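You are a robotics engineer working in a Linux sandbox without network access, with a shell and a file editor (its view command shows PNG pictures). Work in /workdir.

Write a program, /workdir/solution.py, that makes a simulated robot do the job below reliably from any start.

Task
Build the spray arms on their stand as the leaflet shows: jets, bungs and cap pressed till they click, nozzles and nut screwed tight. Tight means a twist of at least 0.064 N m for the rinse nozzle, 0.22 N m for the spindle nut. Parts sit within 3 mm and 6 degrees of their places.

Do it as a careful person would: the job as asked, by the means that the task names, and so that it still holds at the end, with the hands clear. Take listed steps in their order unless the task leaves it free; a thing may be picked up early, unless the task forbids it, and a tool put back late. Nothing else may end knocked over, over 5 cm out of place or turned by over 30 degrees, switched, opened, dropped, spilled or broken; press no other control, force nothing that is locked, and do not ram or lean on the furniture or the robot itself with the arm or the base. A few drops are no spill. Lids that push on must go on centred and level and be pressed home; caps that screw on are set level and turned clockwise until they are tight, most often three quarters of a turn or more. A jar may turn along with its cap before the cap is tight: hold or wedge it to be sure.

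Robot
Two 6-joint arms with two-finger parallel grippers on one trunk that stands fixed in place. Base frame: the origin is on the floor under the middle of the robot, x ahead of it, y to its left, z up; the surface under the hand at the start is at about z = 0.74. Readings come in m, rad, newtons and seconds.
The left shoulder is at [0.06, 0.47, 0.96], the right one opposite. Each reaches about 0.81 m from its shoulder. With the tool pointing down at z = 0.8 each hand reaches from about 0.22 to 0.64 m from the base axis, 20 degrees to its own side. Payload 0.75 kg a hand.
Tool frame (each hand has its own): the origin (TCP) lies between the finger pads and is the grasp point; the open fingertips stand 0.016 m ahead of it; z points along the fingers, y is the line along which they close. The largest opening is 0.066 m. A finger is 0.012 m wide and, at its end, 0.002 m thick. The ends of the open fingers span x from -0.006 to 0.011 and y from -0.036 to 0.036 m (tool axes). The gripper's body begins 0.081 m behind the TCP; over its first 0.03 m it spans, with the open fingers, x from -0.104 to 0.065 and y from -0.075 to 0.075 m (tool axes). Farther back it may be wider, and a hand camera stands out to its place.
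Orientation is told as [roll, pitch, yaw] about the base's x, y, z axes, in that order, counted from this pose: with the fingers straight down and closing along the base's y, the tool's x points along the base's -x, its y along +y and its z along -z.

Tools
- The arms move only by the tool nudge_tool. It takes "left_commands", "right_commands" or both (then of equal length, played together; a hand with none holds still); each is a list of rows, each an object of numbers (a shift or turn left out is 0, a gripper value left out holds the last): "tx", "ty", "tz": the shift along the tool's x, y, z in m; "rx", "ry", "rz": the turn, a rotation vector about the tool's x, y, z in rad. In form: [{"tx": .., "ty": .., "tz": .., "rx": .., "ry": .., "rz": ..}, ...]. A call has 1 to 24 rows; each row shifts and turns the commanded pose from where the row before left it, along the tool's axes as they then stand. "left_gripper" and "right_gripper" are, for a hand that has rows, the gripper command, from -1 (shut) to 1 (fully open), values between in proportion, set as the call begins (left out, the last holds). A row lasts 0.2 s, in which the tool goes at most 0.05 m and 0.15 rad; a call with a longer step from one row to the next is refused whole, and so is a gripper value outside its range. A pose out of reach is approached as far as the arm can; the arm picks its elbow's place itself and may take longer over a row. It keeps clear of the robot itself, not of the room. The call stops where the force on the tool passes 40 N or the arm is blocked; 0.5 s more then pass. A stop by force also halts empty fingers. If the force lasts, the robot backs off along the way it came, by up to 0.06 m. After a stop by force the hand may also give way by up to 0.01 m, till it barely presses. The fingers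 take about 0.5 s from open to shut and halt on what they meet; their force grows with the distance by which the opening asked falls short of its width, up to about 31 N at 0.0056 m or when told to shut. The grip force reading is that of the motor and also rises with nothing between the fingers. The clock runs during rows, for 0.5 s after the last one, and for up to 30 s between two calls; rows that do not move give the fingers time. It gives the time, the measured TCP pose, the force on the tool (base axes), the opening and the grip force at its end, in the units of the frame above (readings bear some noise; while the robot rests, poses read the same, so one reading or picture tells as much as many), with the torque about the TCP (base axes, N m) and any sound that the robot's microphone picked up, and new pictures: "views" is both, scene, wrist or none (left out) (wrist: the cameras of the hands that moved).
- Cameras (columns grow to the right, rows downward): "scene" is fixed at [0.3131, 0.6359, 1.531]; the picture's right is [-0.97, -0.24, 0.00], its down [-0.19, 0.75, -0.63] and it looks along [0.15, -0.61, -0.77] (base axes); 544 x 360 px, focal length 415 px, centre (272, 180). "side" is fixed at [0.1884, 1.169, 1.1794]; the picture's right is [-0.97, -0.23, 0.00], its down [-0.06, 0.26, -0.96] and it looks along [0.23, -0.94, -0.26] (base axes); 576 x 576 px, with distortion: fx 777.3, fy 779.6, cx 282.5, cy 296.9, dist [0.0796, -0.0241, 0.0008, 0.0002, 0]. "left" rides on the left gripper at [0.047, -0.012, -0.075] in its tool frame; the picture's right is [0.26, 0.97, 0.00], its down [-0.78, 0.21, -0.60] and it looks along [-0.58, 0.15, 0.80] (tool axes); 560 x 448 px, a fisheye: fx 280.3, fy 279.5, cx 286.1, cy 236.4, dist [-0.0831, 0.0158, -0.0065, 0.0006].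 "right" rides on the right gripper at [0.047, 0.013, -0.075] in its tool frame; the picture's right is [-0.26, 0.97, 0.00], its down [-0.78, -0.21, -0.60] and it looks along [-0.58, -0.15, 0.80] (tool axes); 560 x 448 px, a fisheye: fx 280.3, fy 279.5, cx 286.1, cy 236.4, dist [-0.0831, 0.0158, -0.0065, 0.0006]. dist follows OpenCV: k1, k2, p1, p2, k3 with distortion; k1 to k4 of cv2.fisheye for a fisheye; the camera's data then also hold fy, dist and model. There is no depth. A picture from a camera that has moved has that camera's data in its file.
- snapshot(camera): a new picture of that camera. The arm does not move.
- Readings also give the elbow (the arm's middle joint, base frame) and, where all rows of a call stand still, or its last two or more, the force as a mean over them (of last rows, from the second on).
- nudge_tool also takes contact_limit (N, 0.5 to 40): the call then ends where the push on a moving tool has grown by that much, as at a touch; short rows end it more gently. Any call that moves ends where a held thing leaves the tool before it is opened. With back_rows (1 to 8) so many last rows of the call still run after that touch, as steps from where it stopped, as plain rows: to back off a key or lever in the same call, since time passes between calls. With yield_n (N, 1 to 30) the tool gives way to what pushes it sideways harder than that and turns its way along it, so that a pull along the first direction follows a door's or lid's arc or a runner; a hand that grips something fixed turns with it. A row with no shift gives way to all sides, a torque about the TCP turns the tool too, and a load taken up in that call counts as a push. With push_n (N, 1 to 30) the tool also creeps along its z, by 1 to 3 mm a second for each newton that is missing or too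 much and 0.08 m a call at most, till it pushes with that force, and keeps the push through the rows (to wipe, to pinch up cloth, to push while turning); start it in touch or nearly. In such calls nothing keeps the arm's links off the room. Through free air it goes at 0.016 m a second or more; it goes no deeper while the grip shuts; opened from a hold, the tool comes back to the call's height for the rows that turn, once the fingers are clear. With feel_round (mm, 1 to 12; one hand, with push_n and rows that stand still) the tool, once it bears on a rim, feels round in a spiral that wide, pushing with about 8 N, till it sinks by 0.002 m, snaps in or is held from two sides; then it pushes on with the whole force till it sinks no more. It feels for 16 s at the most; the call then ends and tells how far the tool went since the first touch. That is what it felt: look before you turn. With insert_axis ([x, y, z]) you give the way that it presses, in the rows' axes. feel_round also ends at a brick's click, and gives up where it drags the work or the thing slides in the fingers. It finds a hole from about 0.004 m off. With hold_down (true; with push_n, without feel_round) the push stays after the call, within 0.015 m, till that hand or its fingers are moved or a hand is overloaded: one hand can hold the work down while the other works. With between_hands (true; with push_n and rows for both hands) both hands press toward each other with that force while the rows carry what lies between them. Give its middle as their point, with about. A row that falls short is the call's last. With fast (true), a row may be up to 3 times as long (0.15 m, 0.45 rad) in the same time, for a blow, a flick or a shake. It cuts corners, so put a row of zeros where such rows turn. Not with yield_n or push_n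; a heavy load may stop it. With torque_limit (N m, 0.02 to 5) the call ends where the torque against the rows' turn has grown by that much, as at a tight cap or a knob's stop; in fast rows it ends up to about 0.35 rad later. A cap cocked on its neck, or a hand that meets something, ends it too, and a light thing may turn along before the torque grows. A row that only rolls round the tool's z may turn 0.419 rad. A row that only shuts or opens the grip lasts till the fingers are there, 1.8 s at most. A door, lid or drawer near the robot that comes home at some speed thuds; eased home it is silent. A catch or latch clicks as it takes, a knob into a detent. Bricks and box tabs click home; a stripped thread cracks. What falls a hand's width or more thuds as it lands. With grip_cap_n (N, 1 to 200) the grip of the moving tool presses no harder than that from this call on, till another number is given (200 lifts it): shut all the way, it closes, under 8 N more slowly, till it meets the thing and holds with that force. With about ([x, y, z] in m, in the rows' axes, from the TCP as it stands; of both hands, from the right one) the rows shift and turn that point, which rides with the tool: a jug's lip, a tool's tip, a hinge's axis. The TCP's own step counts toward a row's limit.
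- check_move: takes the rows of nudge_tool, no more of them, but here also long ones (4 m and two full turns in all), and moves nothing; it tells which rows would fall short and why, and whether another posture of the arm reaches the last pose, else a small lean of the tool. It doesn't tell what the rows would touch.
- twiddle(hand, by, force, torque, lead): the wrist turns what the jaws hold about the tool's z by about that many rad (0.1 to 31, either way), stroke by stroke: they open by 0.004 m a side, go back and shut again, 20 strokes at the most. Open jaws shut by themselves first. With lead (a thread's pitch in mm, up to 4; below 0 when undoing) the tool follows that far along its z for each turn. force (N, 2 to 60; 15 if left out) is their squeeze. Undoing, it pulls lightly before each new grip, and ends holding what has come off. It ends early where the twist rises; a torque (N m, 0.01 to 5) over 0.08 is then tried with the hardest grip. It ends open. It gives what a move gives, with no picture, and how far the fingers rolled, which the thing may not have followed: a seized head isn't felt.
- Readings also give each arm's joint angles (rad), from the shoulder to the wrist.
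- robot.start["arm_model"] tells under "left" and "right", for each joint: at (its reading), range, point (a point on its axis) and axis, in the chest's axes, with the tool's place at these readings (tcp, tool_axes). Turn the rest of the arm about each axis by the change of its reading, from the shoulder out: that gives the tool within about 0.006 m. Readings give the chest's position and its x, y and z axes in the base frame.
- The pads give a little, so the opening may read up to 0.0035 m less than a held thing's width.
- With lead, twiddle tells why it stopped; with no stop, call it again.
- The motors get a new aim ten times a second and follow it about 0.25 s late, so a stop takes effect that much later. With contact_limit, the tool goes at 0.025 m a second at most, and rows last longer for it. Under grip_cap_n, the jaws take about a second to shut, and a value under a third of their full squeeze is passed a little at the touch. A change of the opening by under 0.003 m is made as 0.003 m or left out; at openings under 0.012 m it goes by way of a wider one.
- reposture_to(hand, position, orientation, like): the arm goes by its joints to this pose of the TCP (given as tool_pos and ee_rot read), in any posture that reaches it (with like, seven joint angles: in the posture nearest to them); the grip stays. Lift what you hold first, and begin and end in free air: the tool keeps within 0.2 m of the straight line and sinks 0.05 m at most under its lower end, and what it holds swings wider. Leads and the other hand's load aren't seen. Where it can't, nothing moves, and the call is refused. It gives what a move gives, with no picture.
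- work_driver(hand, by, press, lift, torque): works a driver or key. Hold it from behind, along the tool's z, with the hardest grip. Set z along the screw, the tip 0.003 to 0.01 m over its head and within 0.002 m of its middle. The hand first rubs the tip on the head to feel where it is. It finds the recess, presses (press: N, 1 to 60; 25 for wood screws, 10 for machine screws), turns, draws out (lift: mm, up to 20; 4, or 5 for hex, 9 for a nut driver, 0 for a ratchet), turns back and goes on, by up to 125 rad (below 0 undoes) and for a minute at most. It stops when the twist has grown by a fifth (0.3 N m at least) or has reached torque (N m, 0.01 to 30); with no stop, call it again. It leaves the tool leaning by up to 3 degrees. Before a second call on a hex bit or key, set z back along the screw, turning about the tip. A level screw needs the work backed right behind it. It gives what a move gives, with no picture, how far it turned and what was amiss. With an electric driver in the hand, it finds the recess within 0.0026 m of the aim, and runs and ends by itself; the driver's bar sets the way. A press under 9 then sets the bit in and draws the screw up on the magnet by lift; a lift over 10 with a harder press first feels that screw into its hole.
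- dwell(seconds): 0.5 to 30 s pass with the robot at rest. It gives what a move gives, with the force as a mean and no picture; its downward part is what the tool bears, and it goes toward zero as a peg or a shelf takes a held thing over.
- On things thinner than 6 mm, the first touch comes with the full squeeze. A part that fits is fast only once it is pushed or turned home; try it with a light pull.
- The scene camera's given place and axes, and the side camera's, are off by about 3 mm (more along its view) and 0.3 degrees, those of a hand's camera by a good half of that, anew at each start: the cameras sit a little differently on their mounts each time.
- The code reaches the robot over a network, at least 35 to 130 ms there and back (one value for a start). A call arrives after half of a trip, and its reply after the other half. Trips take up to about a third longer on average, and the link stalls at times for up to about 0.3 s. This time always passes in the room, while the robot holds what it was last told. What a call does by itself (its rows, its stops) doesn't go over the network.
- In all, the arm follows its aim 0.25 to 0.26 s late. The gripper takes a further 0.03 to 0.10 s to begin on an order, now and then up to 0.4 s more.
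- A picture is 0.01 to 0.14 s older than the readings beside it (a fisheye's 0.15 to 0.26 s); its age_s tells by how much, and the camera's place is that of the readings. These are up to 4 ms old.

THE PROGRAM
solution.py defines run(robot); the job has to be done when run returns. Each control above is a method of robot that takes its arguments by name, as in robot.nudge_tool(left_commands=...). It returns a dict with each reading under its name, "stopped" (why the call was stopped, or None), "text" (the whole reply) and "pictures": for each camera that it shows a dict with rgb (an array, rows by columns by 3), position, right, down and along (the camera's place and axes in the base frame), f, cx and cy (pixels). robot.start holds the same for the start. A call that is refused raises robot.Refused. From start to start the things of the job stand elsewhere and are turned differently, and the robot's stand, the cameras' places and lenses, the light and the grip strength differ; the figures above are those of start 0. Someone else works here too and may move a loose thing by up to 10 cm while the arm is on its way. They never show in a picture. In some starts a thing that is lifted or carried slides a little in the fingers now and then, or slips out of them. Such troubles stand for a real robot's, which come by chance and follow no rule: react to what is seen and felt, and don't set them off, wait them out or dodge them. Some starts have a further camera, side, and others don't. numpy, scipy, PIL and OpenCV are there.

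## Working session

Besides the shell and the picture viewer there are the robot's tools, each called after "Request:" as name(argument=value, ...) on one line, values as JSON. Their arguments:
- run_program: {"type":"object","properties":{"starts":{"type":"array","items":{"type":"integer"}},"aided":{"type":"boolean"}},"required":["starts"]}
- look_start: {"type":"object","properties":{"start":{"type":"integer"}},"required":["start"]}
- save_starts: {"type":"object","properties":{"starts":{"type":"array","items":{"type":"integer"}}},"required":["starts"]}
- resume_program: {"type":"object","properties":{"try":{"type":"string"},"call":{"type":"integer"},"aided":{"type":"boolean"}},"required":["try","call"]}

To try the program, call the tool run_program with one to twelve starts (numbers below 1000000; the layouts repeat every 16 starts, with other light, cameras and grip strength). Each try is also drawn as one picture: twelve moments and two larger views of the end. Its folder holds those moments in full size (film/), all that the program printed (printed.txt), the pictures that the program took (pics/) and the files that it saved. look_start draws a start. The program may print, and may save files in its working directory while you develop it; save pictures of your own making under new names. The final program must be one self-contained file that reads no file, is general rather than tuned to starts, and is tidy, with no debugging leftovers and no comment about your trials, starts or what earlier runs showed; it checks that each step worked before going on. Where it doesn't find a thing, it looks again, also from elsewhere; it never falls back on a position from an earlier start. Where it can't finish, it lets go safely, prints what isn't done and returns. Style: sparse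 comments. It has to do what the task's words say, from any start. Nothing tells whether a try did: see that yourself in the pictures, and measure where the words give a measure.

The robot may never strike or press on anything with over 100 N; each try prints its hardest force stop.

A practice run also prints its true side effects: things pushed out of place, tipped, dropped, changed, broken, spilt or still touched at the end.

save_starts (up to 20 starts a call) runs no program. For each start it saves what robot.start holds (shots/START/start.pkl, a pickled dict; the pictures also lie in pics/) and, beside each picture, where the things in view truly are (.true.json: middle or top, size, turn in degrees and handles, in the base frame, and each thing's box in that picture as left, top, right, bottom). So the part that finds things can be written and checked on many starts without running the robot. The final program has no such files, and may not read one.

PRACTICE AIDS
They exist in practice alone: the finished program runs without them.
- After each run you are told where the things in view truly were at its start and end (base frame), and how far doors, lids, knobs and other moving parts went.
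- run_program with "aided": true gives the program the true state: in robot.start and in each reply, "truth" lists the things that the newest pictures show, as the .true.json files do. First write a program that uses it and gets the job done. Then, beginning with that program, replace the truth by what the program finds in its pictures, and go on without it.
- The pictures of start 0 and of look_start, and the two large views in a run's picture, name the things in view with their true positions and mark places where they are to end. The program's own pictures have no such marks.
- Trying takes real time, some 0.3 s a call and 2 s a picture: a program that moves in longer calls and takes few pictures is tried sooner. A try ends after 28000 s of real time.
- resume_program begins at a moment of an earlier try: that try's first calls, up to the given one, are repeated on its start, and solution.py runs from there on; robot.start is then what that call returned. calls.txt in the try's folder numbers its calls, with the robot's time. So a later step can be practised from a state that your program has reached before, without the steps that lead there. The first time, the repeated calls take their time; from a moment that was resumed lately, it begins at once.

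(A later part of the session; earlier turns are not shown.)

```bash
cd /workdir && wc -l src/*.py && cat src/a_base.py src/d_chain.py src/e_arm.py
```

```text
  116 src/a_base.py
   85 src/b_shape.py
  205 src/c_eye.py
   48 src/d_chain.py
  179 src/e_arm.py
  193 src/f_models.py
   83 src/g_cal.py
  182 src/h_look.py
  222 src/i_world.py
  227 src/j_plan.py
  472 src/k_job.py
 2012 total
"""Builds the spray arm set on its stand, in the order of the leaflet."""
import contextlib
import itertools

import cv2
import numpy as np
from scipy import ndimage
from scipy.optimize import linear_sum_assignment
from scipy.spatial.transform import Rotation

MM = 1e-3
DEG = np.pi / 180
TABLE = 0.74
EX, EY, EZ = np.eye(3)
DOWN = np.diag([-1.0, 1.0, -1.0])
norm = np.linalg.norm
cv2.setNumThreads(1)


class Trouble(Exception):
    """A step did not work out."""


def unit(v):
    return v / (norm(v, axis=-1, keepdims=True) + 1e-12)


def turn(v):
    return cv2.Rodrigues(np.asarray(v, float))[0]


def turn_of(R):
    return Rotation.from_matrix(R).as_rotvec()


def spin(axis, angle):
    """Turns about a coordinate axis, for one angle or an array of them."""
    i, j = (axis + 1) % 3, (axis + 2) % 3
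    R = np.zeros(np.shape(angle) + (3, 3))
    R[..., axis, axis] = 1
    R[..., i, i] = R[..., j, j] = np.cos(angle)
    R[..., j, i] = np.sin(angle)
    R[..., i, j] = -R[..., j, i]
    return R


def nearest_turn(M):
    U, _, V = np.linalg.svd(M)
    return U @ V


def turn_between(a, b):
    c = np.cross(a, b)
    if norm(c) < 1e-9:
        return np.eye(3) if a @ b > 0 else turn(np.pi * unit(np.cross(a, [0.6, 0.8, 0.01])))
    return turn(unit(c) * np.arctan2(norm(c), a @ b))


def frame(p=(0, 0, 0), R=np.eye(3)):
    T = np.zeros(np.broadcast_shapes(np.shape(p)[:-1], R.shape[:-2]) + (4, 4))
    T[..., :3, :3], T[..., :3, 3], T[..., 3, 3] = R, p, 1
    return T


def flat(x, y, z, yaw):
    return frame((x, y, z), spin(2, yaw))


def inv(T):
    return frame(-T[:3, :3].T @ T[:3, 3], T[:3, :3].T)


def apply(T, P):
    return np.asarray(P) @ T[:3, :3].T + T[:3, 3]


def moved(T, d):
    """T shifted by d[:3] and turned by d[3:] about its own origin, in the outer axes."""
    M = T.copy()
    M[:3, 3] += d[:3]
    M[:3, :3] = turn(d[3:]) @ T[:3, :3]
    return M


def raised(T, height):
    return frame(T[..., :3, 3] + EZ * height, T[..., :3, :3])


def gap(A, B):
    return np.r_[A[:3, 3] - B[:3, 3], turn_of(A[:3, :3] @ B[:3, :3].T)]


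def heading(v):
    return np.arctan2(v[..., 1], v[..., 0])


def along(a):
    return np.stack([np.cos(a), np.sin(a), np.zeros(np.shape(a))], -1)


def wrap(a, period=2 * np.pi):
    return (a + period / 2) % period - period / 2


def grid(*axes):
    return [a.ravel() for a in np.meshgrid(*axes, indexing="ij")]


def attitude(yaw, tilt):
    """The tool pointing down and by tilt toward the heading yaw. The fingers close level, across that heading."""
    return spin(2, yaw) @ spin(1, -tilt) @ DOWN


def tool_at(point, R, offset):
    """The tool poses of attitude R that have their point offset at the given point."""
    return frame(point - (R @ np.asarray(offset)[..., None])[..., 0], R)
class Chain:
    """An arm's geometry. Joints: heading, upper arm from upright, elbow, forearm roll, wrist pitch, wrist roll."""

    LOW = np.array([-2.9, -1.5, 0.25, -2.9, 0.2, -2.95])
    HIGH = np.array([2.9, 1.38, 2.8, 2.9, 2.14, 2.95])

    def __init__(self, model, chest):
        point = np.array(model["point"])
        self.shoulder = point[1] + chest
        self.upper, self.fore = norm(point[3] - point[1]), norm(point[5] - point[3])
        self.hand = norm(model["tcp"] - point[5])
        self.used = [i for i, (low, high) in enumerate(model["range"]) if high > low]
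        q = self.joints(frame(model["tcp"] + chest, nearest_turn(np.array(model["tool_axes"]).T)))
        self.signs = np.sign((self.links(q)[1] * np.array(model["axis"])[self.used]).sum(1))
        self.zero = q - self.signs * np.array(model["at"])[self.used]

    def from_readings(self, angles):
        return self.zero + self.signs * np.array(angles)[self.used]

    def links(self, q):
        R, p, axes, points = np.eye(3), self.shoulder, [], []
        for angle, axis, length in zip(q, (EZ, EY, EY, EZ, EY, EZ), (0, self.upper, self.fore, 0, 0, self.hand)):
            axes.append(R @ axis)
            points.append(p)
            R = R @ turn(axis * angle)
            p = p + R[:, 2] * length
        return frame(p, R), np.array(axes), np.array(points)

    def pose(self, q):
        return self.links(q)[0]

    def jacobian(self, q, at=None):
        T, axes, points = self.links(q)
        return np.vstack([np.cross(axes, (T[:3, 3] if at is None else at) - points).T, axes.T])

    def joints(self, T):
        """The joint positions for one pose or an array of them. A pose that is too far off is drawn in."""
        d = T[..., :3, 3] - self.hand * T[..., :3, 2] - self.shoulder
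        cosine = ((d * d).sum(-1) - self.upper ** 2 - self.fore ** 2) / (2 * self.upper * self.fore)
        bend = np.maximum(np.arccos(np.clip(cosine, -1, 1)), self.LOW[2])
        lift = np.arctan2(norm(d[..., :2], axis=-1), d[..., 2])
        lift = lift - np.arctan2(self.fore * np.sin(bend), self.upper + self.fore * np.cos(bend))
        M = spin(1, -lift - bend) @ spin(2, -heading(d)) @ T[..., :3, :3]
        return np.stack([heading(d), lift, bend, heading(M[..., 2]), np.arccos(np.clip(M[..., 2, 2], -1, 1)),
                         np.arctan2(M[..., 2, 1], -M[..., 2, 0])], -1)

    def slack(self, q):
        return np.minimum(q - self.LOW, self.HIGH - q).min(-1)
class Arm:
    """Moves a hand to true poses, allowing for the calibration and for the joints' friction."""

    BAND = np.array([1.9, 2.3, 7.0, 2.5, 3.8, 3.0]) * 1e-3
    SAG = np.array([0, 0.0395, 0.030, 0.06, 0.06, 0])
    STIFFNESS = np.array([68.0, 270.0, 220.0, 60.0, 130.0, 12.0])

    def __init__(self, robot, side):
        self.robot, self.side = robot, side
        self.chain = Chain(robot.start["arm_model"][side], np.array(robot.start["chest position"]))
        self.offsets, self.trim = np.zeros(6), np.eye(4)
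        self.take(robot.start)
        picture = robot.start["pictures"][side]
        self.mount = inv(self.reading) @ camera_pose(picture)
        self.aim, self.bias, self.lean = self.q.copy(), np.zeros(6), np.zeros(6)
        self.weight, self.sounds, self.gain = 0.0, "", np.ones(3, np.float32)

    def take(self, reply):
        side, self.reply = self.side, reply
        self.reading = frame(reply[side + "_tool_pos"],
                             Rotation.from_euler("xyz", reply[side + "_ee_rot"]).as_matrix() @ DOWN)
        q = self.chain.from_readings(reply[side + "_joint angles"])
        J = self.chain.jacobian(q)
        noise = np.diag([0.25] * 3 + [1.2] * 3) ** 2
        self.q = q + J.T @ np.linalg.solve(J @ J.T + noise, gap(self.reading, self.chain.pose(q)))
        self.opening = reply[side + "_grip_width"]

    def pose_at(self, q):
        return self.chain.pose(q + self.offsets) @ self.trim

    @property
    def pose(self):
        return self.pose_at(self.q)

    def eye(self):
        eye = Eye(self.reply["pictures"][self.side], self.pose @ self.mount)
        eye.arm, eye.q, eye.opening = self, self.q, self.opening
        eye.mask(self.fingers(self.opening))
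        return eye

    def fingers(self, opening):
        return [apply(inv(self.mount), (piece + EY * opening / 2) * (1, side, 1)) for side in (-1, 1) for piece in FINGER]

    def joints(self, T):
        return self.chain.joints(T @ inv(self.trim)) - self.offsets

    def give(self, q, force, point=(0, 0, 0)):
        """How far the joints' aims have to lead for a point of the tool to push with this force."""
        return force @ self.chain.jacobian(q, apply(self.chain.pose(q), point))[:3] / self.STIFFNESS

    def friction(self, q):
        """The middle and the half width of the band of leads within which the joints stay at rest."""
        T = self.chain.pose(q)
        lead = self.SAG * self.chain.jacobian(q, T[:3, 3] - 0.12 * T[:3, 2])[2]
        if self.weight:
            lead = lead + self.give(q, EZ * self.weight)
        return lead + self.bias, self.BAND + np.abs(lead) * (0, 0.6, 0, 0, 0, 0)

    def lead(self, q):
        return self.friction(q)[0]

    def sync(self):
        """Makes the commanded pose a known one again, without moving."""
        self.aim, self.lean = self.q + self.lead(self.q), np.zeros(6)
        T = self.chain.pose(self.aim)
        self.take(self.robot.reposture_to(
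            hand=self.side, position=T[:3, 3].tolist(), like=list(self.reply[self.side + "_joint angles"]),
            orientation=Rotation.from_matrix(T[:3, :3] @ DOWN).as_euler("xyz").tolist()))

    def send(self, aims, opening=None, look=False, **more):
        """Plays the joint aims, one to a row."""
        if opening is not None:
            more[self.side + "_gripper"] = float(np.clip(opening / (33 * MM) - 1, -1, 1))
        rows, last = [], self.chain.pose(self.aim)
        for q in aims:
            T = self.chain.pose(q)
            step = inv(last) @ T
            rows.append(dict(zip(("tx", "ty", "tz", "rx", "ry", "rz"),
                                 np.r_[step[:3, 3], turn_of(step[:3, :3])].tolist())))
            last = T
        for first in range(0, len(rows), 24):
            views = {"views": "wrist"} if look and first + 24 >= len(rows) else {}
            self.take(self.robot.nudge_tool(**{self.side + "_commands": rows[first:first + 24]}, **more, **views))
            self.sounds += str(self.reply.get("heard") or "")
            if self.reply["stopped"]:
                self.aim, self.lean = self.q + self.lead(self.q), np.zeros(6)
                raise Trouble(f"the {self.side} arm was stopped: {self.reply['stopped']}")
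        self.aim = aims[-1]

    def follow(self, path, rest=0, learn=True, push=0.0, **more):
        """Goes through the joint positions. Each aim leads by the dead band on the side that the joint moves to."""
        aims, last, begin = [], self.q, self.q
        lead, band = self.friction(self.q)
        lean = np.clip((self.aim - self.q - lead) / band, -1, 1)
        for q in path:
            lean = np.clip(lean + (q - last) / 0.0005, -1, 1)
            lead, band = self.friction(q)
            aims.append(q + lead + lean * band + (self.give(q, -EZ * push) if push else 0))
            last = q
        self.send(split(self.chain, self.aim, aims, 2.9 if more.get("fast") else 1) + aims[-1:] * rest, **more)
        self.lean = lean
        if learn:
            ran = (np.abs(lean) == 1) & ((self.q - begin) * lean > 0.002)
            self.bias += np.where(ran, 0.08 * np.clip(path[-1] - self.q, -0.01, 0.01), 0)

    def line(self, goal, speed=0.03, start=None):
        path = [self.q if start is None else start]
        first = self.pose_at(path[0])
        d = gap(goal, first)
        for s in eased(max(norm(d[:3]), 0.25 * norm(d[3:])), speed):
            path.append(path[-1] + wrap(self.joints(moved(first, d * s)) - path[-1]))
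        return list(np.clip(path[1:], self.chain.LOW - 0.1, self.chain.HIGH + 0.1))

    def arc(self, goal, speed=0.044, start=None):
        start = self.q if start is None else start
        d = self.joints(goal) - start
        size = max(norm(goal[:3, 3] - self.pose_at(start)[:3, 3]), 0.33 * np.abs(d[:5]).max(), 0.25 * abs(d[5]))
        return [start + d * s for s in eased(size, speed)]

    def creep(self, point, shift, rows=1, **more):
        """Shifts a point of the tool a little with the three big joints; the wrist, which sticks, stays at rest."""
        J = self.chain.jacobian(self.q + self.offsets, apply(self.pose, point))[:3, :3]
        dq = np.r_[np.linalg.solve(J, shift), 0, 0, 0]
        way = np.sign(dq) * (np.abs(dq) > 0.0005)
        lead, band = self.friction(self.q)
        slack = self.q + lead + way * band - self.aim
        start = self.aim + np.where(way * slack > 0, slack, 0) * np.where(way != self.lean, 1, 0.5)
        self.send([start + dq * np.abs(way) * (k + 1) / rows for k in range(rows)], **more)
        self.lean = np.where(way != 0, way, self.lean)

    def settle(self, point, goal, tolerance=(0.6 * MM, 1.2 * MM), tries=6):
        """Brings a point of the tool to the goal, within a level and an upright tolerance."""
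        for k in range(tries + 1):
            miss = goal - apply(self.pose, point)
            if k == tries or (norm(miss[:2]) < tolerance[0] and abs(miss[2]) < tolerance[1]):
                return miss
            self.creep(point, miss * (0.8, 0.8, 0.8 if abs(miss[2]) > 0.6 * tolerance[1] else 0))

    def lead_to(self, aim, shares):
        self.send(split(self.chain, self.aim, [self.aim + (aim - self.aim) * share for share in shares]))

    def feel_down(self):
        """Feels round for the opening under what is held."""
        with contextlib.suppress(Trouble):
            self.send([self.aim] * 2, push_n=8, feel_round=3, insert_axis=(-self.pose[2, :3]).tolist())
        self.sync()

    def twist(self):
        """The torque with which the wrist turns clockwise."""
        return (self.aim[5] - self.q[5] - self.bias[5] - self.BAND[5]) * self.STIFFNESS[5]

    def grip(self, opening, rest=0, **more):
        self.send([self.aim] * (1 + rest), opening, **more)


def camera_pose(picture):
    return frame(picture["position"], nearest_turn(np.array([picture["right"], picture["down"], picture["along"]]).T))


def eased(length, speed):
    """Shares of a way, one to a row, that slow down toward its end."""
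    left, step = [0.0], max(0.2 * speed, min(speed, 1.5 * MM))
    while left[-1] + 1.3 * step < length:
        left.append(left[-1] + step)
        step = min(2.5 * step, speed)
    return [1 - d / max(length, 1e-9) for d in left[::-1]]


def split(chain, start, aims, scale=1):
    """The aims, with more of them put in where a step is too long for one row."""
    out = []
    for q in aims:
        d = gap(chain.pose(q), chain.pose(start))
        n = int(max(norm(d[:3]) / 0.045, norm(d[3:]) / 0.135, np.abs(q - start).max() / 0.2) / scale) + 1
        out += [start + (q - start) * (k + 1) / n for k in range(n)]
        start = q
    return out
```

```bash
cd /workdir && cat src/k_job.py
```

```text
class Hands:
    """Moves the arms about the table, and keeps the knowledge of it up to date."""

    def __init__(self, robot):
        self.robot, self.world = robot, World()
        self.arms = [Arm(robot, side) for side in ("left", "right")]
        self.out, self.held, self.origin, self.searches = None, None, None, 0

    def nearest(self, point):
        return self.arms[int(point[1] < 0)]

    def travel(self, arm, goal, opening=None, look=True):
        if self.out not in (None, arm):
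            self.park()
        self.out = arm
        balls = hand_balls(max(opening or 0, arm.opening), self.held)
        arm.follow(way_to(self.world, arm, goal, balls), rest=2 * look, opening=opening, look=look)
        return arm.eye() if look else None

    def park(self):
        if self.out:
            self.travel(self.out, frame((0.3, 0.36 * np.sign(self.out.chain.shoulder[1]), 0.97), DOWN), look=False)
        self.out = None

    def view(self, arm, point, offset, *how, **more):
        arm = self.out if self.held else arm
        goal = outlook(self.world, arm, point, np.array(offset), *how, held=self.held, **more)
        return self.travel(arm, goal, None if self.held else OPEN)

    def retreat(self, arm):
        """Rises till the fingers are free to open."""
        poses = raised(arm.pose, np.arange(0.02, 0.15, 0.01)[:, None])
        free = self.world.clearance(poses, hand_balls(OPEN, self.held)) > 8 * MM
        arm.follow(arm.line(poses[free.argmax() if free.any() else -1], 0.015), learn=False)

    def table_views(self, arm):
        side, twist = np.sign(arm.chain.shoulder[1]), (-1) ** self.searches
        for x, y, turned, tilt in ((0.34, 0.07, 0.7, 0), (0.56, 0.12, 0.3, 0.3), (0.55, 0.26, -0.6, 0.2),
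                                   (0.53, 0.44, 0.5, 0.1), (0.35, 0.44, -0.9, 0), (0.36, 0.25, 1.0, -0.1)):
            yield self.view(arm, np.array([x, side * y, TABLE]), EZ * 0.17, turned * side * twist, tilt, high=True)

    def stand_views(self, arm):
        for distance, turned, tilt in ((0.2, 0, 0.2), (0.15, 0.9, 0.3), (0.15, -0.9, 0.3)):
            yield self.view(arm, self.world.stand.T[:3, 3] + EZ * 0.03, EZ * distance, turned, tilt, high=True)

    def seek_stand(self, eyes, sway=1.0):
        """Looks for the stand in the pictures, and then from above."""
        near = self.world.stand.T[:3, 3] if self.world.stand else np.array([0.5, 0, TABLE])
        more = (self.view(arm, near + shift, EZ * 0.24, turned, 0.2, high=True)
                for shift, turned in ((0, 0), (-0.08 * EX, 0.8), (0.08 * EX, -0.8))
                for arm in sorted(self.arms, key=lambda arm: arm is not self.out))
        for eye in itertools.chain(eyes, more):
            stand = self.world.find_stand(eye, sway)
            if stand:
                self.world.stand = stand
                return
        raise Trouble("the stand is not to be seen")

    def survey(self):
        """Calibrates the arms and their cameras, and finds the stand, the trays and the parts."""
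        world, calibration, eyes = self.world, Calibration(self.arms), []
        for arm in self.arms:
            first = arm.eye()
            arm.sync()
            arm.follow(arm.arc(frame((0.33, 0.33 * np.sign(arm.chain.shoulder[1]), 0.97), DOWN)), rest=2,
                       opening=30 * MM, look=True)
            fit_mount(arm, [first, arm.eye()])
        scene = self.robot.start["pictures"]["scene"]
        world.stand = world.find_stand(Eye(scene, camera_pose(scene)))
        if not world.stand:
            self.seek_stand([], 6.0)
        calibration.add_mark(world.stand, 8 * MM)
        for arm in self.arms:
            seen = []
            for eye in itertools.chain(self.stand_views(arm), self.table_views(arm)):
                share = calibration.sight(eye, world.stand, 0.55)
                stand = 0 < share < 0.4 and world.find_stand(eye, 1.0 if calibration.knows(arm) else 6.0)
                if stand:
                    world.stand = stand
                    calibration.add_mark(stand, 15 * MM)
                    share = calibration.sight(eye, stand, 0.55)
                eyes.append(eye)
                seen += [(eye, world.stand)] * int(share > 0.55)
                calibration.solve(eyes)
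            if not calibration.knows(arm):
                raise Trouble(f"the {arm.side} hand's camera doesn't see the stand")
            arm.gain = colour_gain(seen)
        self.park()
        world.find_trays(eyes)
        for mark in world.trays:
            calibration.add_mark(mark, 4 * MM)
            for eye in eyes:
                calibration.sight(eye, mark, 0.5)
        calibration.solve(eyes)
        world.map_table(eyes)
        world.find_parts(eyes)

    def search(self, kind):
        """Looks the whole table over again, from other sides than the last time."""
        world = self.world
        self.searches += 1
        world.phantoms = world.phantoms if self.searches % 3 else []
        eyes = [eye for arm in sorted(self.arms, key=lambda arm: arm is not self.out)
                for eye in itertools.chain(self.stand_views(arm), self.table_views(arm))]
        self.locate(eyes[9], 6 * MM)
        world.find_trays(eyes)
        world.find_parts(eyes)

    def inspect(self, part):
        point = part.middle
        arm = self.nearest(point)
        distance = 0.17 if part.kind.length else 0.09
        self.world.find_again([self.view(arm, point, EZ * distance, turned) for turned in (-0.7, 0.7)], part)

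    def locate(self, eye, shift=2 * MM, without=None):
        """The fit of the stand in the picture; None if it had to be sought elsewhere."""
        covers = [(self.held.kind.shape, inv(eye.arm.mount) @ self.held.T)] if self.held else []
        for shift in (shift, shift + 8 * MM):
            fit = self.world.fit_stand(eye, self.world.stand.T, shift, 1.0, covers, without)
            if fit.share > 0.55 and fit.count > 40:
                self.world.stand = Thing(STAND, fit.T)
                return fit
        self.seek_stand([])

    def approach(self, arm, pose, opening=None):
        """Goes to the pose, which is given on the stand, and returns the stand's fit as seen from there."""
        local = inv(self.world.stand.T) @ pose
        for _ in range(3):
            goal = self.world.stand.T @ local
            if arm.chain.slack(arm.joints(goal)) < 0.01:
                break
            eye = self.travel(arm, goal, opening)
            if self.held:
                self.check_held(eye)
            fit = self.locate(eye)
            if fit and norm(gap(self.world.stand.T @ local, goal)[:3]) < 8 * MM:
                return fit
        raise Trouble("the stand is not where it was")

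    def check_held(self, eye):
        """Measures how the part lies in the fingers."""
        kind, camera = self.held.kind, inv(eye.arm.mount)
        part = inv(frame(PAD)) @ self.held.T

        def fitted(spread):
            fit = Fit([Sight(eye, kind.shape, lambda x: camera @ moved(frame(PAD), x) @ part)], spread).search().refine()
            return fit.share, moved(frame(PAD), fit.x) @ part

        share, T = fitted((2 * MM, 0.7 * MM, 2 * MM, 0.015, 0.06, 0.015))
        if share < 0.7:
            share, T = max((share + 0.08, T), fitted((5 * MM, 0.7 * MM, 5 * MM, 0.04, 0.3, 0.04)), key=lambda f: f[0])
        if share < 0.38:
            raise Trouble(f"the {kind.name} is not in the fingers as it should be")
        self.held = Thing(kind, T)

    def pick(self, arm, station, grip):
        """Takes up the part, unless it turns out to lie otherwise than was thought."""
        world, part = self.world, station.thing
        kind, choice = part.kind, station.choice[self.arms.index(arm), grip]
        width, above = span(kind, grip), raised(station.tools[choice], HOVER)
        wide = [min(width + more, OPEN) for more in (3 * PLAY, 2 * PLAY)]
        wide = [w for w in wide if world.clearance(above[None], hand_balls(w), part)[0] > 4 * MM] + [width + PLAY]
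        eye = self.travel(arm, above, wide[0])
        world.shade(eye)
        lean = (0.02, 0.02, 0.02) if kind.length else (0.05, 0.05, 0.08 if part.lying else 0.001)
        fit = fit_in([eye], kind, part.T, (2 * MM, 2 * MM, MM) + lean, 1200)
        seen = Thing(kind, fit.T).rested()
        if fit.share < (0.45 if part.trust == 2 else 0.62) or fit.count < 15:
            part.trust = 0
            return False
        tool = grasps(seen)[0][choice]
        arm.follow(arm.line(tool, 0.008), opening=width + PLAY)
        arm.settle(PAD, apply(tool, PAD), (MM, MM), 4)
        world.loose.remove(part)
        self.held, self.origin = Thing(kind, inv(arm.pose) @ seen.T), seen
        self.held.T[1, 3] -= self.held.middle[1]
        arm.grip(width - kind.squeeze)
        if not self.holding(arm) or arm.opening > width + 3 * MM:
            raise Trouble(f"the fingers missed the {kind.name}")
        arm.weight = kind.weight
        arm.follow(arm.line(raised(arm.pose, 30 * MM), 0.008), rest=2, look=True)
        self.check_held(arm.eye())
        return True

    def holding(self, arm):
        kind = self.held.kind
        return arm.opening > span(kind, grip_of(self.held.T[:3, 2])) - 0.75 * kind.squeeze

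    def release(self, arm):
        arm.grip(min(max(arm.opening, 5 * MM) + PLAY + 1.5 * MM, OPEN))
        self.held, arm.weight = None, 0.0
        self.retreat(arm)

    def set_down(self, arm, stations):
        """Puts the held part on the station that suits the grip best."""
        k, grip = self.arms.index(arm), grip_of(self.held.T[:3, 2])
        station = min(stations, key=lambda s: s.toll[k, grip], default=None)
        if not station or station.toll[k, grip] == np.inf:
            return False
        tool, kind = station.tools[station.way_in[k, grip]].copy(), self.held.kind
        self.check_held(self.travel(arm, raised(tool, 25 * MM)))
        part = Thing(kind, tool @ self.held.T)
        tool[:2, 3] += (station.thing.middle - part.middle)[:2]
        tool[2, 3] += max(station.thing.bottom - part.bottom, -1.5 * MM)
        arm.follow(arm.line(tool, 0.006))
        arm.settle(PAD, apply(tool, PAD), (3 * MM, MM), 2)
        self.world.loose.append(Thing(kind, station.thing.T, 0))
        self.release(arm)
        return True

    def recover(self):
        """Frees the hand after a mishap."""
        arm, world = self.out, self.world
        if not arm:
            return
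        arm.sync()
        if self.held and self.holding(arm):
            self.retreat(arm)
            kind = self.held.kind
            stations = [Station(world, self.arms, self.origin)] if kind.length else stopovers(world, self.arms, kind)
            if self.set_down(arm, stations):
                return
            self.travel(arm, raised(self.origin.T @ inv(self.held.T), 2 * MM), look=False)
        if self.held:
            part = Thing(self.held.kind, arm.pose @ self.held.T, 0)
            part.T[2, 3] += world.floor(part.middle) - part.bottom
            world.loose.append(part)
        self.release(arm)


class Job(Hands):
    """Builds the spray arms."""

    def haul(self):
        """Draws the stand into good reach."""
        world = self.world
        first_heading = heading(world.stand.T[:3, 0])
        for _ in range(4):
            plan = best_haul(world, self.arms, first_heading)
            if not plan:
                return
            arm, first, last = plan
            local, shift = inv(world.stand.T) @ first, apply(last, PAD) - apply(first, PAD)
            tool = self.approach(arm, raised(first, 45 * MM), 32 * MM).frames[None] @ local
            arm.follow(arm.line(tool, 0.01))
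            arm.settle(PAD, apply(tool, PAD), (2 * MM, 2 * MM), 2)
            arm.grip(0)
            try:
                if arm.opening > 7 * MM:
                    self.pull(arm, shift, turn_of(last[:3, :3] @ first[:3, :3].T))
            finally:
                moved_by = arm.pose @ inv(tool) @ world.stand.T
                world.stand = Thing(STAND, flat(*moved_by[:2, 3], TABLE, heading(moved_by[:3, 0])))
            arm.grip(30 * MM)
            self.retreat(arm)
            self.locate(self.view(arm, world.stand.T[:3, 3], EZ * 0.16, high=True), 8 * MM)

    def pull(self, arm, shift, turned):
        end, R, force = apply(arm.pose, PAD) + shift, arm.pose[:3, :3], 8.0
        for _ in range(14):
            here = apply(arm.pose, PAD)
            left, way = norm((end - here)[:2]), unit((end - here) * (1, 1, 0))
            if left < 6 * MM:
                break
            step = min(left, 25 * MM)
            share = np.clip(1 - (left - step) / norm(shift), 0, 1)
            q = arm.line(tool_at(end - way * (left - step), turn(turned * share) @ R, PAD))[-1]
            arm.lead_to(q + arm.lead(q) + arm.give(q, way * force + EZ * 2, PAD), (0.3, 0.6, 1))
            force = np.clip(force + 150 * (step - (apply(arm.pose, PAD) - here) @ way), 3, 14)
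        arm.follow([arm.q] * 2, learn=False)

    def place(self, arm, goal):
        """Puts the held part in its hole or on the spindle."""
        world, kind = self.world, goal.kind
        for attempt in range(3):
            yaws = np.arange(2) * np.pi if kind.length else YAWS
            tools = world.pose(goal) @ frame(R=spin(2, yaws)) @ inv(self.held.T)
            cost = ease(world, arm, tools, kind.width + PLAY, lift=goal.entry + 12 * MM)
            if cost.min() == np.inf:
                raise Trouble(f"the {kind.name} can't be brought to its place in this grip")
            cost += 0.05 * np.abs(arm.joints(tools) - arm.q).max(1) + 0.03 * attempt * np.cos(yaws)
            fit = self.approach(arm, raised(tools[cost.argmin()], goal.entry + 12 * MM))
            arm.sounds = ""
            if self.insert(arm, goal, fit.frames[goal.carrier] @ goal.local, attempt > 0):
                goal.filled, goal.proud, self.held = True, kind.loose, None
                if kind.click:
                    self.press(arm, goal, PAD)
                self.release(arm)
                return self.examine(arm, goal)
        raise Trouble(f"the {kind.name} would not go on")

    def insert(self, arm, goal, seat, feel):
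        """Lowers the part to its seat in stages, and tells whether it got there."""
        kind, tip, part = goal.kind, self.held.T[:3, 3], arm.pose @ self.held.T
        R = turn_between(part[:3, 2], seat[:3, 2]) @ part[:3, :3]
        if kind.length:
            R = spin(2, wrap(heading(seat[:3, 0]) - heading(R[:, 0]), np.pi)) @ R

        def go(height, speed, **more):
            arm.follow(arm.line(frame(apply(seat, EZ * height), R) @ inv(self.held.T), speed), **more)

        def below(height):
            return apply(inv(seat) @ arm.pose, tip)[2] < height

        go(goal.entry + 5 * MM, 0.004)
        arm.settle(tip, apply(seat, EZ * (goal.entry + 5 * MM)), (0.6 * MM if goal.carrier else MM, 1.5 * MM), 4)
        lips = [goal.entry] + ([] if goal.carrier else [SPINDLE_STEP - goal.local[2, 3]])
        stages = [(max(lip - 8 * MM, kind.loose - 2 * MM), lip - 2.5 * MM) for lip in lips if lip > kind.loose + 3 * MM]
        for k, (aim, passed) in enumerate(stages + [(kind.loose - 2 * MM, kind.loose + 3 * MM)]):
            if k == 0:
                arm.creep(tip, apply(seat, EZ * aim) * EZ - apply(arm.pose, tip) * EZ, 3)
            elif not below(kind.loose + MM):
                go(aim, 0.008, learn=False)
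            if not below(passed) and (feel or k):
                arm.feel_down()
            if not below(passed):
                go(goal.entry + 12 * MM, 0.008, learn=False)
                return False
        return True

    def press(self, arm, goal, point):
        rest = arm.aim
        try:
            for share in (0.65, 0.95, 1.2, 1.45, 1.7):
                if "snap" not in arm.sounds:
                    arm.lead_to(rest + arm.give(arm.q, -EZ * share * goal.kind.click, point), (0.5, 1, 1))
        finally:
            goal.done = "snap" in arm.sounds
            goal.proud *= not goal.done
        arm.lead_to(rest, (0.7, 1))

    def press_again(self, goal):
        """Presses on the part's top with the fingers shut."""
        world, kind = self.world, goal.kind
        yaw, tilt = grid(YAWS, TILTS)
        tips = np.c_[3.4 + 5 * np.clip(tilt / 0.15, -1, 1), 0 * tilt, 0 * tilt + 15.7] * MM
        tools = tool_at(apply(world.pose(goal), EZ * (kind.height + 4 * MM)), attitude(yaw, tilt), tips)
        costs = np.array([ease(world, arm, tools, 0) for arm in self.arms])
        k, best = np.unravel_index(costs.argmin(), costs.shape)
        if costs[k, best] == np.inf:
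            raise Trouble(f"no hand can press the {kind.name}")
        arm, tip = self.arms[k], tips[best]
        seat = self.approach(arm, raised(tools[best], 25 * MM), 30 * MM).frames[goal.carrier] @ goal.local
        top = apply(seat, EZ * (kind.height + kind.loose + 4 * MM))
        arm.grip(0)
        arm.follow(arm.line(tool_at(top, tools[best][:3, :3], tip), 0.006))
        arm.settle(tip, top, (0.8 * MM, 1.5 * MM), 4)
        arm.sounds = ""
        arm.creep(tip, -EZ * 6 * MM, 2)
        self.press(arm, goal, tip)
        self.retreat(arm)
        goal.presses += 1
        self.examine(arm, goal)

    def screw(self, goal):
        """Turns the part clockwise, stroke by stroke, till the fingers have twice slipped at more than its torque."""
        kind, part = goal.kind, self.world.seated(goal)
        arm, tilt, first, last = best_stroke(self.world, self.arms, part, self.out)
        yaws = np.linspace(first, last, int((first - last) / (0.26 - 0.12 * abs(tilt))) + 2)
        height = (pad_points(part, np.array([tilt]))[0] - part.T[:3, 3])[2]
        opening, needed = kind.width + 1.4 * PLAY, 2 * np.pi * goal.proud / kind.pitch
        above = tool_at(apply(part.T, EZ * (height + 25 * MM)), attitude(first, tilt), PAD)
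        seat = self.approach(arm, above, opening).frames[goal.carrier] @ goal.local
        turned, slips, at = 0.0, 0, 0
        while slips < (2 if turned > 0.6 * needed else 4) and turned < 1.3 * needed + 12:
            point = apply(seat, EZ * (height + max(needed - turned, 0) * kind.pitch / (2 * np.pi)))
            tools = tool_at(point, attitude(yaws, tilt), PAD)
            path = list(np.unwrap(arm.joints(tools), axis=0))
            arm.follow(path[at - 1::-1] if at else arm.line(tools[0], 0.008), fast=bool(at), learn=not at)
            arm.settle(PAD, point, (1.5 * MM, 1.5 * MM), 2)
            arm.grip(kind.width - kind.squeeze)
            if not kind.width - 4 * MM < arm.opening < kind.width + 2 * MM:
                raise Trouble(f"the fingers missed the {kind.name}")
            at, tight = 0, False
            while at < len(path) - 1 and not tight:
                piece = path[at + 1:at + (4 if slips else 7)]
                arm.follow(piece, rest=1, learn=False, fast=True, push=2.5)
                at, turned = at + len(piece), turned + len(piece) * (yaws[0] - yaws[1])
                tight = arm.twist() > 1.4 * kind.tight * np.cos(tilt)
            slips = slips + 1 if tight else 0
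            arm.grip(opening)
        goal.proud, goal.done = max(needed - turned, 0) * kind.pitch / (2 * np.pi), slips >= 2
        self.retreat(arm)
        self.examine(arm, goal)

    def examine(self, arm, goal):
        """Checks from the side that the part is in its place, and how high it sits."""
        world, kind, best = self.world, goal.kind, (0.0, None)
        point = world.seated(goal).middle
        facing = wrap(heading(-arm.pose[:3, 0]) - heading(point - arm.chain.shoulder))
        for turned in (facing, facing + 1.3, facing - 1.3):
            eye = self.view(arm, point, np.array([-0.06, 0, 0.04]) * (1.5 if kind.length else 1), turned, 0.1)
            stand = self.locate(eye, without=goal)
            if not stand:
                continue
            seat = inv(eye.T) @ stand.frames[goal.carrier] @ goal.local

            def pose(x):
                return moved(frame(EZ * goal.proud), x)

            sight = Sight(eye, kind.shape, lambda x: seat @ pose(x), lambda x: stand.covers)
            fit = Fit([sight], (0.4 * MM, 0.4 * MM, 2.5 * MM, 0.02, 0.02, 0.015)).search().refine()
            best = max(best, (fit.share * (fit.count > 25), pose(fit.x)), key=lambda found: found[0])
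            if best[0] > 0.62:
                break
        share, T = best
        goal.filled = share > 0.5 and T[2, 3] < kind.loose + 3.5 * MM
        goal.proud = max(T[2, 3], 0) if goal.filled else 0.0
        if kind.click or kind.tight:
            sure = goal.done or (goal.presses > 1 and goal.proud < 0.6 * kind.loose)
            goal.done = goal.filled and sure and goal.proud < (1.6 if kind.tight else 2.5) * MM
        else:
            goal.done = goal.filled
        if not goal.filled:
            part = Thing(kind, world.pose(goal) @ T) if share > 0.5 else Thing(kind, raised(world.pose(goal), 0), 0)
            world.loose.append(part)
        if goal.done:
            goal.proud = 0.0

    def advance(self, step):
        """Does the next thing that this step of the leaflet needs."""
        world, kind = self.world, step[0].kind
        for goal in step:
            if goal.filled and not goal.done:
                return self.screw(goal) if kind.tight else self.press_again(goal)
        parts = [part for part in world.loose if part.kind is kind]
        for part in parts:
            if not part.trust:
                return self.inspect(part)
        move = next_move(world, self.arms, parts, [goal for goal in step if not goal.filled]) if parts else None
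        if not move:
            return self.search(kind)
        arm, station, grip, where = move
        if not self.pick(arm, station, grip):
            return None
        if isinstance(where, Goal):
            return self.place(arm, where)
        if not self.set_down(arm, [where]):
            raise Trouble(f"the {kind.name} can't be set down in this grip")

    def attempt(self, action, *arguments):
        try:
            action(*arguments)
            return True
        except (Trouble, self.robot.Refused) as trouble:
            print(trouble)
        for _ in range(3):
            try:
                self.recover()
                break
            except (Trouble, self.robot.Refused) as trouble:
                print(trouble)
        return False

    def build(self):
        if not any(self.attempt(self.survey) for _ in range(2)):
            return
        any(self.attempt(self.haul) for _ in range(3))
        for step in self.world.steps:
            for _ in range(12 + 8 * len(step)):
                if not all(goal.done for goal in step):
                    self.attempt(self.advance, step)
            if not all(goal.done for goal in step):
                return


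def run(robot):
    job = Job(robot)
    job.build()
    job.attempt(job.park)
    undone = [goal.kind.name for goal in job.world.goals if not goal.done]
    print("Not done: " + ", ".join(undone) if undone else "The spray arms are built.")
```

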